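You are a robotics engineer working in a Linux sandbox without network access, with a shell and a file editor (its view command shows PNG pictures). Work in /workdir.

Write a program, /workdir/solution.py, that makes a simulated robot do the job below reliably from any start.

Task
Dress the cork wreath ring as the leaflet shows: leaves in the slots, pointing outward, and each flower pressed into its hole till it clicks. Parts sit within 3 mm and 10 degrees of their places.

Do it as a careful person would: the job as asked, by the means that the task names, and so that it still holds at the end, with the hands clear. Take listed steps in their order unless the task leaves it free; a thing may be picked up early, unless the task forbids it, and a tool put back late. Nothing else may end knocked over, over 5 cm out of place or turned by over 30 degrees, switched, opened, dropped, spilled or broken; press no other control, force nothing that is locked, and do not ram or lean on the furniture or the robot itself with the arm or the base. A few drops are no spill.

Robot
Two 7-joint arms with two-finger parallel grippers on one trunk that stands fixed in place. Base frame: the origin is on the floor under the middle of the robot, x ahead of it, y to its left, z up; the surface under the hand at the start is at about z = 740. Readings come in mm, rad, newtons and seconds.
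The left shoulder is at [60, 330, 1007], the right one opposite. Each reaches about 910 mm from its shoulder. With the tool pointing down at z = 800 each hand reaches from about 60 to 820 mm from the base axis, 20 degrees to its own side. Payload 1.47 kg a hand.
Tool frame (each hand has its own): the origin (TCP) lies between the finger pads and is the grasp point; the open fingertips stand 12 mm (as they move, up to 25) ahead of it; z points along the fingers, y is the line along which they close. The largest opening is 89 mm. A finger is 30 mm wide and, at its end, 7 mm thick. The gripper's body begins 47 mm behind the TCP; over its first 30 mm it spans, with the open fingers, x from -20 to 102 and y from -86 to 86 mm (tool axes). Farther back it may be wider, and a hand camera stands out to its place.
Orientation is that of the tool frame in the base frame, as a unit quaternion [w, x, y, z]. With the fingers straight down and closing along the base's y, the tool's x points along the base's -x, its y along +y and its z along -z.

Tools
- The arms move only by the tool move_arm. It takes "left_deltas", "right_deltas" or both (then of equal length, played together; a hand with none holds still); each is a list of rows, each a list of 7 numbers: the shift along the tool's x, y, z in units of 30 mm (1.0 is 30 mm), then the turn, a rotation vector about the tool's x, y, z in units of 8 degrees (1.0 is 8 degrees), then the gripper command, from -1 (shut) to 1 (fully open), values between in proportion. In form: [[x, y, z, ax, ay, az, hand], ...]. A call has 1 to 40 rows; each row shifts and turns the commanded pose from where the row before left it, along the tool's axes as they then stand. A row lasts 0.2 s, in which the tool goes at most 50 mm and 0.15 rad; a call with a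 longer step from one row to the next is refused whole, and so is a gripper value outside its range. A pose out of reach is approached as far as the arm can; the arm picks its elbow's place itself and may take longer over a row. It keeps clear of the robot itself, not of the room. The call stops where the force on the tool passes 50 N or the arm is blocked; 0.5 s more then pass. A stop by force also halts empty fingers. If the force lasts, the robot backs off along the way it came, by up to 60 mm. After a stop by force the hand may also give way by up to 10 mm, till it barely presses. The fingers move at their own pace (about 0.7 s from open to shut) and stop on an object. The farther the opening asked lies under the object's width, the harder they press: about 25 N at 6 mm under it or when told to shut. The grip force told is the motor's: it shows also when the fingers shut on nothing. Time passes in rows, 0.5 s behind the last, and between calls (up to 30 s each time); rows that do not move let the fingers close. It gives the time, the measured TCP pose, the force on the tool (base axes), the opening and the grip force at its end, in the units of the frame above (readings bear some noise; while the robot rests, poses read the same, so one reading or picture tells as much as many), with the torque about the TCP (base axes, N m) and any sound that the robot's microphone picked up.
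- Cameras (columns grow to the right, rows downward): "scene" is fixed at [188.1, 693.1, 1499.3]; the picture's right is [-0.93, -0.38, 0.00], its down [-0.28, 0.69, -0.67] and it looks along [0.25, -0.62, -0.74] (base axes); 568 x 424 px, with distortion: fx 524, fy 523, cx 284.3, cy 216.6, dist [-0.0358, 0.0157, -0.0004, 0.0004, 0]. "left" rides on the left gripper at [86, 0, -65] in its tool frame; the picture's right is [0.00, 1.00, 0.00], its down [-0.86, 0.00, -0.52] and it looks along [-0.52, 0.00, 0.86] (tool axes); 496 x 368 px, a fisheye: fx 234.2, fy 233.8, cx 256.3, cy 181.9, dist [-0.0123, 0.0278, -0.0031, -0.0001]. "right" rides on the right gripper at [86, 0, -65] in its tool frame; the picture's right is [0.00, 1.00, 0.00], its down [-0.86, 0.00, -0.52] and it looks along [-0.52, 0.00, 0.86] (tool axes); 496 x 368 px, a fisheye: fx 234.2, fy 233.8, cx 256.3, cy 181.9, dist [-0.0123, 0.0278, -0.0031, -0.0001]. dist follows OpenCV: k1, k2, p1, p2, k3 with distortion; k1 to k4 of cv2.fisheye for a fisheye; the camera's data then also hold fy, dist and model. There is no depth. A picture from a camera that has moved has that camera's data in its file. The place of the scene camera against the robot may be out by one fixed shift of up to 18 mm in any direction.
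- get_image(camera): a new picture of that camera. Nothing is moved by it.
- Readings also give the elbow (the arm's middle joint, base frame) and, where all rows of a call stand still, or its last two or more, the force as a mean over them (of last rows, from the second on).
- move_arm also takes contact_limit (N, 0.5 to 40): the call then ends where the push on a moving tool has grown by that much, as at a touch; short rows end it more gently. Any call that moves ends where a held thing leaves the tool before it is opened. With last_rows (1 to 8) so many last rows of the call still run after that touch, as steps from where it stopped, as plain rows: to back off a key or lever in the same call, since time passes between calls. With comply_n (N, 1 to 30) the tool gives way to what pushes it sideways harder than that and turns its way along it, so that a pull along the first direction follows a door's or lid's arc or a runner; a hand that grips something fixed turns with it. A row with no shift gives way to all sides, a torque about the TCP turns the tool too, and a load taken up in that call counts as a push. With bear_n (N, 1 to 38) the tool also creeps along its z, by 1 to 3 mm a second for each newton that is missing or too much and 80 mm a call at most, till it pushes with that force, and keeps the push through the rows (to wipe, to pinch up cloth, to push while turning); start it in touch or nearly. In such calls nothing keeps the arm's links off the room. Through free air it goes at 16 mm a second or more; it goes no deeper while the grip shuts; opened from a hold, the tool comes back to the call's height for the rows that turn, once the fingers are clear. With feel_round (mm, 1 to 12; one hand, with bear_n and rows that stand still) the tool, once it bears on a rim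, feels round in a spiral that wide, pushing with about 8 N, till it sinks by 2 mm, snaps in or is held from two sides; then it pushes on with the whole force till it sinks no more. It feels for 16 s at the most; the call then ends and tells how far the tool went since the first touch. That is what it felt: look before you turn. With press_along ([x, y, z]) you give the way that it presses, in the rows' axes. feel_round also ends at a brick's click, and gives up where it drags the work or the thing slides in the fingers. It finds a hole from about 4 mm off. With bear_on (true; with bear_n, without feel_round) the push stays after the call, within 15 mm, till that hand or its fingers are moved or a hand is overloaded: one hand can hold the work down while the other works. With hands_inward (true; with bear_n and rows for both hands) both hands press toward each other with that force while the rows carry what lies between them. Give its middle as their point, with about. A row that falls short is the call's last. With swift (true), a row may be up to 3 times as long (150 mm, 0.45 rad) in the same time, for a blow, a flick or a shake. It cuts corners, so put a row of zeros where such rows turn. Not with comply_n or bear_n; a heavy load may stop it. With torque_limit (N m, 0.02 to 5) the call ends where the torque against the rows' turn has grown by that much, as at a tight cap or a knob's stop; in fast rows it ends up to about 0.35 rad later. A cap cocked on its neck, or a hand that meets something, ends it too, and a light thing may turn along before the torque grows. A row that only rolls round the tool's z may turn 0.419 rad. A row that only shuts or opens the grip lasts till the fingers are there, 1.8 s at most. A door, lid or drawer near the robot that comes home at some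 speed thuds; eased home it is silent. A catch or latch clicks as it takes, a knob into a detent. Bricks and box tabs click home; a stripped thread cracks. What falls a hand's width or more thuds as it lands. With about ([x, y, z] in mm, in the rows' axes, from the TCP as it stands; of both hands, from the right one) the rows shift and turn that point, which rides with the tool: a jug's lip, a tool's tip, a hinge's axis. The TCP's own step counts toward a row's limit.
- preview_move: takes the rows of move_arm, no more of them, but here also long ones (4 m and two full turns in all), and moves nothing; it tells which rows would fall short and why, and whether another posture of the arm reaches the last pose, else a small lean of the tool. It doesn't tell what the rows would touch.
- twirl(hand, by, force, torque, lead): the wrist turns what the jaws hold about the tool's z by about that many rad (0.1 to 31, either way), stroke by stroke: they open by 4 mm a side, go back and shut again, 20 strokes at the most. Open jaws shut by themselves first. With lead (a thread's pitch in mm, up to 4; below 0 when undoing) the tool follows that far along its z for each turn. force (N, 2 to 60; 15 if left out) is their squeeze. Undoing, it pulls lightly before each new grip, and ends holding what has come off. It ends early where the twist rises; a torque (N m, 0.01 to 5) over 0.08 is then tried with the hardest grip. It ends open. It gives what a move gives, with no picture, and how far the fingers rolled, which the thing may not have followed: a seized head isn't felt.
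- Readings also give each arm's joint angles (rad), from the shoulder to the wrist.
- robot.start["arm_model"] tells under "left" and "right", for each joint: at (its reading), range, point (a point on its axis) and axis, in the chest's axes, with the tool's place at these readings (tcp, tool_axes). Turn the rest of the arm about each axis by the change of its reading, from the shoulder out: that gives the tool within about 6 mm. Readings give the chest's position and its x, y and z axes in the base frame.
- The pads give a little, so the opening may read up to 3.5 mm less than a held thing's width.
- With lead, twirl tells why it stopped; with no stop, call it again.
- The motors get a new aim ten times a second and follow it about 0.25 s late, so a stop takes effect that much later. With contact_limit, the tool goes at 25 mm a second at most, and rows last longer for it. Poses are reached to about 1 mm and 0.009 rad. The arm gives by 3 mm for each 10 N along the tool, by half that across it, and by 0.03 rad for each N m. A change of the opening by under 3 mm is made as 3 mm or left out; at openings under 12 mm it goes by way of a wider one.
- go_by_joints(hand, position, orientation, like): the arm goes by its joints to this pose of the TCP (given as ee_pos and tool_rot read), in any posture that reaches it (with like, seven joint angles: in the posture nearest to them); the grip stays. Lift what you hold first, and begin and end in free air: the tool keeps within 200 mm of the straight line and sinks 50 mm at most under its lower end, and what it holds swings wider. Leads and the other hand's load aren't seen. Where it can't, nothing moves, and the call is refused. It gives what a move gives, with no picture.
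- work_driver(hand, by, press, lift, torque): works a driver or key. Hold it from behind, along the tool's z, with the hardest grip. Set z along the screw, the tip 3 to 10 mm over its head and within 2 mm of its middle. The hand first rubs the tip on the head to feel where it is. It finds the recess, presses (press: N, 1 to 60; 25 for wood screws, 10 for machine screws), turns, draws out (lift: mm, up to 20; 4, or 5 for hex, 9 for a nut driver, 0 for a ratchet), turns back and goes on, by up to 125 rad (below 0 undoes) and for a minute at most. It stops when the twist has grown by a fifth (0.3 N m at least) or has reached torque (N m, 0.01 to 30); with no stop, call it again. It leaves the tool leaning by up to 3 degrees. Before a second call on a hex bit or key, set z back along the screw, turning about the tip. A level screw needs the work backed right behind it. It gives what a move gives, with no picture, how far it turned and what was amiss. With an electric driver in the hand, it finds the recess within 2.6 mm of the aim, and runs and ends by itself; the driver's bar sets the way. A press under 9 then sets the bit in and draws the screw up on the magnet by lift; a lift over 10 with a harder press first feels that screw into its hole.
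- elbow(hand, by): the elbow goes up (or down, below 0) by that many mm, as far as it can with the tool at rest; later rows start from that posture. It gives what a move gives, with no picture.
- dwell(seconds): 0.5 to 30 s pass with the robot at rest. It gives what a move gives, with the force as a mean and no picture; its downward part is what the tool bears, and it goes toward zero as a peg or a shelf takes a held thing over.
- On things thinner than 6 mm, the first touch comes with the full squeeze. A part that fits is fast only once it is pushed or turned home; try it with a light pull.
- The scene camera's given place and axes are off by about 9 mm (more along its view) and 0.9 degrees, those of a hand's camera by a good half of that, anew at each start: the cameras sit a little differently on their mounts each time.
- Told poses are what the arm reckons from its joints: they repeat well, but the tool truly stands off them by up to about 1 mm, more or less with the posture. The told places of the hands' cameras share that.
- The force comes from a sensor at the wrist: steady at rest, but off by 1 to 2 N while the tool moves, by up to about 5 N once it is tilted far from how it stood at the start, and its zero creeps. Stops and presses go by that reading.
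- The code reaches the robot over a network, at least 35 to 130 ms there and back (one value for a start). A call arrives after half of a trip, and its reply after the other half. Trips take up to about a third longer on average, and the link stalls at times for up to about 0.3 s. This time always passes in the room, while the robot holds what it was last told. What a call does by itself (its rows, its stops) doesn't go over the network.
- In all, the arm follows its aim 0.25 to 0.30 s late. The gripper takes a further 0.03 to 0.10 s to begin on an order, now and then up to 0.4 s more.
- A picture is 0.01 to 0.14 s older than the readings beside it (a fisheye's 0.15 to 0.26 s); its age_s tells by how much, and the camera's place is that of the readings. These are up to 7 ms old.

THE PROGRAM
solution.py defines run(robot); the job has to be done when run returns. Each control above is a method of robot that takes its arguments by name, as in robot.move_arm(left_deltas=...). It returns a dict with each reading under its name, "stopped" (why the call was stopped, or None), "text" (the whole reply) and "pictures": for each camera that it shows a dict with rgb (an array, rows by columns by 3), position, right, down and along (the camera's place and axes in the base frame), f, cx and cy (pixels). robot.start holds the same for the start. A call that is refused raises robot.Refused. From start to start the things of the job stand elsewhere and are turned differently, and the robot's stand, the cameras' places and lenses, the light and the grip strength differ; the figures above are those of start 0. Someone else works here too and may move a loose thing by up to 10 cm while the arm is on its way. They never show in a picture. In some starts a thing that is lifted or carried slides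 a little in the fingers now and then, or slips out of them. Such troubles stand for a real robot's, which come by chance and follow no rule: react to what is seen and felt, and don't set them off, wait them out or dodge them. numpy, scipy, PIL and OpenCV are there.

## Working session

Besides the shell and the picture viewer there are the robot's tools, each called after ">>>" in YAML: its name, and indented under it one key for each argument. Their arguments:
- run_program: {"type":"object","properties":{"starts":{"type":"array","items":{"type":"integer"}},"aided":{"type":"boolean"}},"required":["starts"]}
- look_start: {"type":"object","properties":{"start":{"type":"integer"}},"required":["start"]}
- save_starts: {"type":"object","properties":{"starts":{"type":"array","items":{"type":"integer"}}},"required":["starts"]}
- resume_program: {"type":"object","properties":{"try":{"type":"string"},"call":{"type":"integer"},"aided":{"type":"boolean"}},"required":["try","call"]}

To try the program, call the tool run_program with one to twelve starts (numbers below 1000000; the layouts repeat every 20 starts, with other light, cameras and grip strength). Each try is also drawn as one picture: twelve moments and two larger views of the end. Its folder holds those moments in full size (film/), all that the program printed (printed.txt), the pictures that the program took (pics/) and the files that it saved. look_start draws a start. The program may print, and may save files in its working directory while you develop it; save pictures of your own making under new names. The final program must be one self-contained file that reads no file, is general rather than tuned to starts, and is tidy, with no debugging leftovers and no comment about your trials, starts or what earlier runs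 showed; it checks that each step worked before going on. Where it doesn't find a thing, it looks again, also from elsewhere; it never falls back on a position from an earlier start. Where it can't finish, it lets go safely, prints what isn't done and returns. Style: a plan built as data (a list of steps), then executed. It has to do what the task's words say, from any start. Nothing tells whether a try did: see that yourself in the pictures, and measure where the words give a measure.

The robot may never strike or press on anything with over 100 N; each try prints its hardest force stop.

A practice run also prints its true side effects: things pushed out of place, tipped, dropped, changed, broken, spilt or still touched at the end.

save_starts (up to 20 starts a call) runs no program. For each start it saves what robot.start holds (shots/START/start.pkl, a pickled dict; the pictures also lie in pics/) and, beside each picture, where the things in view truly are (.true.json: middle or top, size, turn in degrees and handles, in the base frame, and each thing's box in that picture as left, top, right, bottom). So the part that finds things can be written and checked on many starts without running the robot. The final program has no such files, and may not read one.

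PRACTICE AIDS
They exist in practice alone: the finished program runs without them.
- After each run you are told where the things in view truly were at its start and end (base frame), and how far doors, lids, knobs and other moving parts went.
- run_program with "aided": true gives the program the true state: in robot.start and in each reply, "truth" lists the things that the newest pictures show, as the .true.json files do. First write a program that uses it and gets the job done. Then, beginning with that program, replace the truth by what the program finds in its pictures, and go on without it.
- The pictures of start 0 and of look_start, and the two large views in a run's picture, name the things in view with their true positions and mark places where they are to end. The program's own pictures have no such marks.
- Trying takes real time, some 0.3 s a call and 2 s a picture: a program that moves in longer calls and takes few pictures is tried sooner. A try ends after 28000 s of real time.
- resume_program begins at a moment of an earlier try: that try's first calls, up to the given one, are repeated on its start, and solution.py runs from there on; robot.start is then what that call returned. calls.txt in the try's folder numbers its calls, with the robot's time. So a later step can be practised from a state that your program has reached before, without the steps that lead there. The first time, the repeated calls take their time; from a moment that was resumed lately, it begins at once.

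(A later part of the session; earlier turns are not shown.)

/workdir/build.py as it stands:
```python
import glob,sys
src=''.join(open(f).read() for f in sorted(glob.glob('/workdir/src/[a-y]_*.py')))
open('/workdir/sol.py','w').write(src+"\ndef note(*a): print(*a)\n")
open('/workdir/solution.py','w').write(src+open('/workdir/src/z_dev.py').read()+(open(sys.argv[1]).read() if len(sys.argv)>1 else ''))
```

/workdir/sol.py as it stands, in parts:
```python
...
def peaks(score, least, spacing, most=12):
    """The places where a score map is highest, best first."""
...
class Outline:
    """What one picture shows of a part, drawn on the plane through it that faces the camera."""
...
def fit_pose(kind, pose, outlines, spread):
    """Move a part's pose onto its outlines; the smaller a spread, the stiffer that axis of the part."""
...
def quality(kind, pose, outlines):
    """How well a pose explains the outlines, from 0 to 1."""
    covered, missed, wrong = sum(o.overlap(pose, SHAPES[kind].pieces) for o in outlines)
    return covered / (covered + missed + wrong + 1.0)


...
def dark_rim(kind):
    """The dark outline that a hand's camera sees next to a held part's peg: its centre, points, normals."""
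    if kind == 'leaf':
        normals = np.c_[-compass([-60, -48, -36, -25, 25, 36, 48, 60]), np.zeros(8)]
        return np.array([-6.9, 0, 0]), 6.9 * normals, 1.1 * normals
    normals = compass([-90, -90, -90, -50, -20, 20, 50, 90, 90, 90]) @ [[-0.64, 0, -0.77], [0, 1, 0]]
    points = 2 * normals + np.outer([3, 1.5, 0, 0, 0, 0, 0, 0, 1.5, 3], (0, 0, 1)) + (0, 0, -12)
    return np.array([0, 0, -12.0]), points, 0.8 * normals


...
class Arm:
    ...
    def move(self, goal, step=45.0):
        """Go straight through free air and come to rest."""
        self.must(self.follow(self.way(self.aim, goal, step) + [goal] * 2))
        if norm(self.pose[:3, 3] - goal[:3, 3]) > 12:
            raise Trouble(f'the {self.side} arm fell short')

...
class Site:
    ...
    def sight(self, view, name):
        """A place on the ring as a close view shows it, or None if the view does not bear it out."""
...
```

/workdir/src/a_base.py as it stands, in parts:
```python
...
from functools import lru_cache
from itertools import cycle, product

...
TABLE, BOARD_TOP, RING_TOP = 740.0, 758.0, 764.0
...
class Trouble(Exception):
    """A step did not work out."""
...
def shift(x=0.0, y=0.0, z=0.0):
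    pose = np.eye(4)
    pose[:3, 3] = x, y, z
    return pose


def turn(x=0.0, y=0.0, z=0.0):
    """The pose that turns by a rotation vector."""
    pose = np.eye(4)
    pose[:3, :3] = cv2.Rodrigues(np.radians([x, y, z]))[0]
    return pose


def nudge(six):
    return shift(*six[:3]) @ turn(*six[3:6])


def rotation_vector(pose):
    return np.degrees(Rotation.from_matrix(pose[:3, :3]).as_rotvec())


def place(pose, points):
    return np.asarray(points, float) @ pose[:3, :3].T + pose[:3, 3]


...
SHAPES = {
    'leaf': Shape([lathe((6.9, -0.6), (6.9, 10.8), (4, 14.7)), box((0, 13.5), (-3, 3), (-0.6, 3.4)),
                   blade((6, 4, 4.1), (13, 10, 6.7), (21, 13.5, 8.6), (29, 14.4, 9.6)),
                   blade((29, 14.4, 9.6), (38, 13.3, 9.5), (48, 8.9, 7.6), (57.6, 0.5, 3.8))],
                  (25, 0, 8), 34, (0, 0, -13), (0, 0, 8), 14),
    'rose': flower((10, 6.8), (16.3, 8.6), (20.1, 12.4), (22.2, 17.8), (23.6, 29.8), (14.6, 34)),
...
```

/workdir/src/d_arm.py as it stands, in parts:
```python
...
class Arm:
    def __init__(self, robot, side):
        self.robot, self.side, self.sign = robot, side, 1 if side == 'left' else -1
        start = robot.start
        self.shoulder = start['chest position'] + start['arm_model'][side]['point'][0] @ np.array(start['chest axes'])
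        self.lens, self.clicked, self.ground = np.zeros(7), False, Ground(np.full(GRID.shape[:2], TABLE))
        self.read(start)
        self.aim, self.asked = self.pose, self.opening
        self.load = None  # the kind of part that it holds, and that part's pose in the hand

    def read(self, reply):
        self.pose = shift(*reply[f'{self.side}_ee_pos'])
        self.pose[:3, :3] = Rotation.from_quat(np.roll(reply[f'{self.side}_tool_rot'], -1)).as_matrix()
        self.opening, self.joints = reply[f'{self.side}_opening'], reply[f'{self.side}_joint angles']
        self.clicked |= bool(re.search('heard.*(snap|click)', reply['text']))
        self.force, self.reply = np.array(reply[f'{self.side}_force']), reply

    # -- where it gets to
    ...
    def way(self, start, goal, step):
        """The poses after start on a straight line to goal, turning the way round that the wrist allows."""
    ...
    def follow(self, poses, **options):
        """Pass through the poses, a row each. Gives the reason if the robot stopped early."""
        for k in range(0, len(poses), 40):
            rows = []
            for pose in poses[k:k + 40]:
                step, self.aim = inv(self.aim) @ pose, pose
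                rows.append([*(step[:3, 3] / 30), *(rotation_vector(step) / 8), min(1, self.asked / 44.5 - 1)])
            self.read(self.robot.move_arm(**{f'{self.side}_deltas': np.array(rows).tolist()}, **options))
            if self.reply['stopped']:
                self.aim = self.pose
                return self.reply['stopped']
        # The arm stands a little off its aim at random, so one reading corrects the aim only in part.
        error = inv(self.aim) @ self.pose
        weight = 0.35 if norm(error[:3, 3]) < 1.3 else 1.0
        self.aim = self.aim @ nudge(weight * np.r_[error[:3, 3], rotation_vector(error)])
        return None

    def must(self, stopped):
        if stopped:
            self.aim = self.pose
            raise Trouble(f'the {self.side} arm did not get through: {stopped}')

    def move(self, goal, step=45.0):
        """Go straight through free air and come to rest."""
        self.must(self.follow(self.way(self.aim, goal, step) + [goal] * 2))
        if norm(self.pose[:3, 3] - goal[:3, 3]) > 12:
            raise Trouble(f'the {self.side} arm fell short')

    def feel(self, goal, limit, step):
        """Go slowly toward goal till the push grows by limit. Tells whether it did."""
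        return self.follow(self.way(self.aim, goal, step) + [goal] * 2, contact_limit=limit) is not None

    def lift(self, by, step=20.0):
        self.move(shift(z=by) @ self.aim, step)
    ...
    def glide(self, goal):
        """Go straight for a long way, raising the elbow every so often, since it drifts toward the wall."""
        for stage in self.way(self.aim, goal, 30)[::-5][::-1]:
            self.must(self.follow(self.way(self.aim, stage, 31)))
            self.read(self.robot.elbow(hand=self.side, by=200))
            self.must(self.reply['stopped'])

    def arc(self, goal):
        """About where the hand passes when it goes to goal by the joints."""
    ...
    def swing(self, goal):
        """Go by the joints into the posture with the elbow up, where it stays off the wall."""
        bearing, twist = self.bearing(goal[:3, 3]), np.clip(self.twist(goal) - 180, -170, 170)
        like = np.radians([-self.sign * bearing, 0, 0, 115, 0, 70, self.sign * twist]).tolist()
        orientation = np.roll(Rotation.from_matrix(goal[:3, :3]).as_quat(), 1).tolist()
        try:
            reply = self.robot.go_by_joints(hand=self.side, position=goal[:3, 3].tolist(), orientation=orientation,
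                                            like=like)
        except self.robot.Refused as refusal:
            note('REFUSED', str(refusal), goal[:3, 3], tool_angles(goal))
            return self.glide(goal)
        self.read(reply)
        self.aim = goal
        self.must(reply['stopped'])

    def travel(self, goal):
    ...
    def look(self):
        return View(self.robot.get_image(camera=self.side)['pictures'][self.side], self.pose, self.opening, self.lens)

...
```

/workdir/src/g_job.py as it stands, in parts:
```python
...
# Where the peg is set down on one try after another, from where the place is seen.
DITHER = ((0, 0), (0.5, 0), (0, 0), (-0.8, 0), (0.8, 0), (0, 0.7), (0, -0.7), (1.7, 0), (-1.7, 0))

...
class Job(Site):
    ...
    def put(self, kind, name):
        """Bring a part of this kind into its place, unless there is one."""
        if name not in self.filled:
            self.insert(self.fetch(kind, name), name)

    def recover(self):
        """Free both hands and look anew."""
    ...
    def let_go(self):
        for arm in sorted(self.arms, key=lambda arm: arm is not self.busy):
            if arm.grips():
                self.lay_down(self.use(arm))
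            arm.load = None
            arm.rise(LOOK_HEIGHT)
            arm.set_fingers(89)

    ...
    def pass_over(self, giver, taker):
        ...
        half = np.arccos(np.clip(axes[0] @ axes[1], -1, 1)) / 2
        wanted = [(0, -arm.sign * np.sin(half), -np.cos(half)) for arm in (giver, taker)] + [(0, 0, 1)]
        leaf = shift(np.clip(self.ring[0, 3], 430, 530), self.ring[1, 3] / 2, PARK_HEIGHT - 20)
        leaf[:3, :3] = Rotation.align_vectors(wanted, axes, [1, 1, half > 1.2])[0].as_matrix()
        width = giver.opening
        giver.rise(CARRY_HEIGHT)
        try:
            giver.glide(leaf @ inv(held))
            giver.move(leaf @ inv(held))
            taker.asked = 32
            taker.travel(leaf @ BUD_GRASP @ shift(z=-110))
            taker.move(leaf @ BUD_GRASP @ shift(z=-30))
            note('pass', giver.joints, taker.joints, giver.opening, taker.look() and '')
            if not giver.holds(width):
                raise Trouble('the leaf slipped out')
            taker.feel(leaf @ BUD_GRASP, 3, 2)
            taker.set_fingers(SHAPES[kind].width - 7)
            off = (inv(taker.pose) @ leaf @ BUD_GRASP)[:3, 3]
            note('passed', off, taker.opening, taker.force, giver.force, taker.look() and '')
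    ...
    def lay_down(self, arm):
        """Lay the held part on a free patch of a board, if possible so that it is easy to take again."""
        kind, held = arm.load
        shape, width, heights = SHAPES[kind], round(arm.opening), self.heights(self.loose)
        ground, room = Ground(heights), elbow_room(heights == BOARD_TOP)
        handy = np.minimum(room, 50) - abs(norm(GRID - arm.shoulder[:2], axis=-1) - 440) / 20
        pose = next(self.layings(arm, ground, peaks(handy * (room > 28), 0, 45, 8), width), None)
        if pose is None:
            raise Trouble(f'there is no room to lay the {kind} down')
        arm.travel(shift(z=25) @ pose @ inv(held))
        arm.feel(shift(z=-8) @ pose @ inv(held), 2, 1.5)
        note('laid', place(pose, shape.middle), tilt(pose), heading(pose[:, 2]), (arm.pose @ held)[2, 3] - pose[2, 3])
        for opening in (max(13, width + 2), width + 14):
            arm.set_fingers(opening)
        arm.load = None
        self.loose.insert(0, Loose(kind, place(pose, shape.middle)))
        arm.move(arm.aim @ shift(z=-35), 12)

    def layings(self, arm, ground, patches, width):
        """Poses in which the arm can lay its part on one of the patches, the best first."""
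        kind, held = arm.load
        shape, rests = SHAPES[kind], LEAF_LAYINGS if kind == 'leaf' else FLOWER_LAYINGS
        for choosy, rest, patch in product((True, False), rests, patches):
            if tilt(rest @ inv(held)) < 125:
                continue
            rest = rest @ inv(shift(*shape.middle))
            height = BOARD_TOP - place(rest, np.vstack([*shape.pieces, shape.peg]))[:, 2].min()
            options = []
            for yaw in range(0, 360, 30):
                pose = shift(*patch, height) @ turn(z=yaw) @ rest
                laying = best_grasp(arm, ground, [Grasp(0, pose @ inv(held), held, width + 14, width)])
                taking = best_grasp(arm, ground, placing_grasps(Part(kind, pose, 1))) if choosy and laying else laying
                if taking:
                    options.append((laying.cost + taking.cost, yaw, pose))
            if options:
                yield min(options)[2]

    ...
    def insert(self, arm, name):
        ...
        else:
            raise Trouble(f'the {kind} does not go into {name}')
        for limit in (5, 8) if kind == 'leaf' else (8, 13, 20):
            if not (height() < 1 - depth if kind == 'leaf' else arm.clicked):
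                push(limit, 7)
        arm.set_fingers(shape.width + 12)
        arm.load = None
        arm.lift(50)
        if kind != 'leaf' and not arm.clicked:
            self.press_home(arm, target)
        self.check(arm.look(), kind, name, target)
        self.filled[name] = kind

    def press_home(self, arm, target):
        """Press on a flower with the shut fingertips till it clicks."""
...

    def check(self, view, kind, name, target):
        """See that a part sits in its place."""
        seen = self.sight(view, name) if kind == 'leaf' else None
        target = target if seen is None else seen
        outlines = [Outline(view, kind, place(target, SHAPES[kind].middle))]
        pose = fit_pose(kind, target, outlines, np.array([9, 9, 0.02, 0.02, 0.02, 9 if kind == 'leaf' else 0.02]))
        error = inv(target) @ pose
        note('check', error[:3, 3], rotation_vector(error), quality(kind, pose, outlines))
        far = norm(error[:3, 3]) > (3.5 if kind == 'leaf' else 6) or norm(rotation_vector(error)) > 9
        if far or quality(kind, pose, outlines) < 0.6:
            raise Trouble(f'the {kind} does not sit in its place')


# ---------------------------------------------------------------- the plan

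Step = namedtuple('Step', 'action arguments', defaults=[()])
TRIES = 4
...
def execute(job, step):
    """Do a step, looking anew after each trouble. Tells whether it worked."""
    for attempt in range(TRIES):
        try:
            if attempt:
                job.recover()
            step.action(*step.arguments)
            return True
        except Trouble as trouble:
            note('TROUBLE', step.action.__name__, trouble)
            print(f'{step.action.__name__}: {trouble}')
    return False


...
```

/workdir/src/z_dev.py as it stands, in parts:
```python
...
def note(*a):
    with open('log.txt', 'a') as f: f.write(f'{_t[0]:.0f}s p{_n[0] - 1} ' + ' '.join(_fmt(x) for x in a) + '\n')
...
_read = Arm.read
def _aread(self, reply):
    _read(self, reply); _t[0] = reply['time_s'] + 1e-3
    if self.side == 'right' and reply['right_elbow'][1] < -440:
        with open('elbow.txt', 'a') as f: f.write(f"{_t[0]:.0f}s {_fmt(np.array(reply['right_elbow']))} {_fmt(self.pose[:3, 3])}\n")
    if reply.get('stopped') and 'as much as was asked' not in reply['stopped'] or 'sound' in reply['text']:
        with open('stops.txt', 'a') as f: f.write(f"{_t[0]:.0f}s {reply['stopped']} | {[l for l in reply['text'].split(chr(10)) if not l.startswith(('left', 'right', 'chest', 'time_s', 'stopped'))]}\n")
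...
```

```bash
cd /workdir && python3 - <<'E'
def sub(f,a,b):
    s=open(f).read(); assert s.count(a)==1,(f,a,s.count(a)); open(f,'w').write(s.replace(a,b))
sub('src/d_arm.py','''            rows = []
            for pose in poses[k:k + 40]:
                step, self.aim = inv(self.aim) @ pose, pose
                rows.append([*(step[:3, 3] / 30), *(rotation_vector(step) / 8), min(1, self.asked / 44.5 - 1)])
            self.read(self.robot.move_arm(**{f'{self.side}_deltas': np.array(rows).tolist()}, **options))
            if self.reply['stopped']:
                self.aim = self.pose
                return self.reply['stopped']
''','''            path, hand = [self.aim] + poses[k:k + 40], min(1, self.asked / 44.5 - 1)
            steps = [inv(here) @ there for here, there in zip(path, path[1:])]
            rows = np.array([[*(step[:3, 3] / 30), *(rotation_vector(step) / 8), hand] for step in steps])
            self.read(self.robot.move_arm(**{f'{self.side}_deltas': rows.tolist()}, **options), path[-1])
            if self.stopped:
                return
''')
sub('src/d_arm.py','''        self.aim = self.aim @ nudge(weight * np.r_[error[:3, 3], rotation_vector(error)])
        return None
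''','''        self.aim = self.aim @ nudge(weight * np.r_[error[:3, 3], rotation_vector(error)])
''')
sub('src/d_arm.py','''a row each. Gives the reason if the robot stopped early."""''','''a row each, unless the robot stops."""''')
sub('src/d_arm.py','''    def must(self, stopped):
        if stopped:
            self.aim = self.pose
            raise Trouble(f'the {self.side} arm did not get through: {stopped}')
''','''    def expect_free(self):
        if self.stopped:
            raise Trouble(f'the {self.side} arm did not get through: {self.stopped}')
''')
sub('src/d_arm.py','''        self.must(self.follow(self.way(self.aim, goal, step) + [goal] * 2))
''','''        self.follow(self.way(self.aim, goal, step) + [goal] * 2)
        self.expect_free()
''')
sub('src/d_arm.py','''        return self.follow(self.way(self.aim, goal, step) + [goal] * 2, contact_limit=limit) is not None
''','''        self.follow(self.way(self.aim, goal, step) + [goal] * 2, contact_limit=limit)
        return bool(self.stopped)
''')
sub('src/d_arm.py','''            self.must(self.follow(self.way(self.aim, stage, 31)))
            self.read(self.robot.elbow(hand=self.side, by=200))
            self.must(self.reply['stopped'])
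''','''            self.follow(self.way(self.aim, stage, 31))
            self.expect_free()
            self.read(self.robot.elbow(hand=self.side, by=200), self.aim)
            self.expect_free()
''')
sub('src/d_arm.py','''        self.read(reply)
        self.aim = goal
        self.must(reply['stopped'])
''','''        self.read(reply, goal)
        self.expect_free()
''')
sub('src/d_arm.py','''        self.aim, self.asked = self.pose, self.opening
''','''        self.asked = self.opening
''')
sub('src/d_arm.py','''    def read(self, reply):
''','''    def read(self, reply, aim=None):
        """Take in a reply. The aim is the commanded pose, from which the next rows start."""
''')
sub('src/d_arm.py','''        self.force, self.reply = np.array(reply[f'{self.side}_force']), reply
''','''        self.stopped = reply.get('stopped')
        self.aim = self.pose if self.stopped or aim is None else aim
        self.force = np.array(reply[f'{self.side}_force'])
''')
sub('src/z_dev.py','''def _aread(self, reply):
    _read(self, reply);''','''def _aread(self, reply, aim=None):
    _read(self, reply, aim);''')
sub('src/g_job.py','''        if kind != 'leaf' and not arm.clicked:
            self.press_home(arm, target)
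        self.check(arm.look(), kind, name, target)
''','''        if kind == 'leaf':
            self.check_leaf(arm.look(), name, target)
        elif not arm.clicked:
            self.press_home(arm, target)
''')
s=open('src/g_job.py').read()
a=s.index("    def check(self"); b=s.index("\n\n# ---------------------------------------------------------------- the plan")
s=s[:a]+'''    def check_leaf(self, view, name, target):
        """See that a leaf sits in its slot and points outward."""
        seen = self.sight(view, name)
        target = target if seen is None else seen
        outlines = [Outline(view, 'leaf', place(target, SHAPES['leaf'].middle))]
        pose = fit_pose('leaf', target, outlines, np.array([9, 9, 0.02, 0.02, 0.02, 9]))
        error = inv(target) @ pose
        note('check', error[:3, 3], rotation_vector(error), quality('leaf', pose, outlines))
        if norm(error[:3, 3]) > 3.5 or norm(rotation_vector(error)) > 9 or quality('leaf', pose, outlines) < 0.6:
            raise Trouble(f'the leaf does not sit in {name}')
'''+s[b:]
open('src/g_job.py','w').write(s)
sub('src/g_job.py',"(1.7, 0), (-1.7, 0))","(1.7, 0), (-1.7, 0),\n          (0, 1.3), (0, -1.3))")
sub('src/g_job.py','''        if name not in self.filled:
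            self.insert(''','''        if name not in self.filled:
            if any(arm.load for arm in self.arms):
                self.let_go()
            self.insert(''')
sub('src/g_job.py','''        pose = next(self.layings(arm, ground, peaks(handy * (room > 28), 0, 45, 8), width), None)
''','''        patches = [(*at, BOARD_TOP) for at in peaks(handy * (room > 28), 0, 45, 8)]
        pose = next(chain(*(self.layings(arm, ground, places, width)
                            for places in (patches, [(*self.ring[:2, 3], TABLE)]))), None)
''')
sub('src/g_job.py','''        """Lay the held part on a free patch of a board, if possible so that it is easy to take again."""''',
'''        """Lay the held part on a board, or else inside the ring, if possible so that it is easy to take again."""''')
sub('src/g_job.py','''            height = BOARD_TOP - place(rest, np.vstack([*shape.pieces, shape.peg]))[:, 2].min()
''','''            rest = shift(z=-place(rest, np.vstack([*shape.pieces, shape.peg]))[:, 2].min()) @ rest
''')
sub('src/g_job.py',"pose = shift(*patch, height) @ turn(z=yaw) @ rest","pose = shift(*patch) @ turn(z=yaw) @ rest")
sub('src/a_base.py',"from itertools import cycle, product","from itertools import chain, cycle, product")
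sub('src/g_job.py','''        except Trouble as trouble:
            note('TROUBLE', step.action.__name__, trouble)
''','''        except Exception as trouble:  # a refused call or a failed fit also ends only this attempt
            note('TROUBLE', step.action.__name__, trouble, '' if isinstance(trouble, Trouble) else open('exc.txt', 'a').write(__import__('traceback').format_exc()))
''')
E
python3 build.py && python3 -c "import sol" && grep -n "reply" src/[d-g]*.py; sed -n '/def lay_down/,/-- the ring/p' src/g_job.py
```

```text
src/d_arm.py:18:    def read(self, reply, aim=None):
src/d_arm.py:19:        """Take in a reply. The aim is the commanded pose, from which the next rows start."""
src/d_arm.py:20:        self.pose = shift(*reply[f'{self.side}_ee_pos'])
src/d_arm.py:21:        self.pose[:3, :3] = Rotation.from_quat(np.roll(reply[f'{self.side}_tool_rot'], -1)).as_matrix()
src/d_arm.py:22:        self.opening, self.joints = reply[f'{self.side}_opening'], reply[f'{self.side}_joint angles']
src/d_arm.py:23:        self.clicked |= bool(re.search('heard.*(snap|click)', reply['text']))
src/d_arm.py:24:        self.stopped = reply.get('stopped')
src/d_arm.py:26:        self.force = np.array(reply[f'{self.side}_force'])
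src/d_arm.py:137:            reply = self.robot.go_by_joints(hand=self.side, position=goal[:3, 3].tolist(), orientation=orientation,
src/d_arm.py:142:        self.read(reply, goal)
    def lay_down(self, arm):
        """Lay the held part on a board, or else inside the ring, if possible so that it is easy to take again."""
        kind, held = arm.load
        shape, width, heights = SHAPES[kind], round(arm.opening), self.heights(self.loose)
        ground, room = Ground(heights), elbow_room(heights == BOARD_TOP)
        handy = np.minimum(room, 50) - abs(norm(GRID - arm.shoulder[:2], axis=-1) - 440) / 20
        patches = [(*at, BOARD_TOP) for at in peaks(handy * (room > 28), 0, 45, 8)]
        pose = next(chain(*(self.layings(arm, ground, places, width)
                            for places in (patches, [(*self.ring[:2, 3], TABLE)]))), None)
        if pose is None:
            raise Trouble(f'there is no room to lay the {kind} down')
        arm.travel(shift(z=25) @ pose @ inv(held))
        arm.feel(shift(z=-8) @ pose @ inv(held), 2, 1.5)
        note('laid', place(pose, shape.middle), tilt(pose), heading(pose[:, 2]), (arm.pose @ held)[2, 3] - pose[2, 3])
        for opening in (max(13, width + 2), width + 14):
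            arm.set_fingers(opening)
        arm.load = None
        self.loose.insert(0, Loose(kind, place(pose, shape.middle)))
        arm.move(arm.aim @ shift(z=-35), 12)

    def layings(self, arm, ground, patches, width):
        """Poses in which the arm can lay its part on one of the patches, the best first."""
        kind, held = arm.load
        shape, rests = SHAPES[kind], LEAF_LAYINGS if kind == 'leaf' else FLOWER_LAYINGS
        for choosy, rest, patch in product((True, False), rests, patches):
            if tilt(rest @ inv(held)) < 125:
                continue
            rest = rest @ inv(shift(*shape.middle))
            rest = shift(z=-place(rest, np.vstack([*shape.pieces, shape.peg]))[:, 2].min()) @ rest
            options = []
            for yaw in range(0, 360, 30):
                pose = shift(*patch) @ turn(z=yaw) @ rest
                laying = best_grasp(arm, ground, [Grasp(0, pose @ inv(held), held, width + 14, width)])
                taking = best_grasp(arm, ground, placing_grasps(Part(kind, pose, 1))) if choosy and laying else laying
                if taking:
                    options.append((laying.cost + taking.cost, yaw, pose))
            if options:
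                yield min(options)[2]

    # -- the ring
```

```bash
cd /workdir && python3 - <<'E'
def sub(f,a,b):
    s=open(f).read(); assert s.count(a)==1,(f,a,s.count(a)); open(f,'w').write(s.replace(a,b))
sub('src/g_job.py','''            giver.move(leaf @ inv(held))
''','''            giver.move(leaf @ inv(held))
            leaf = giver.pose @ held
''')
E
python3 build.py && python3 -c "import sol"
```

```text
(no output)
```

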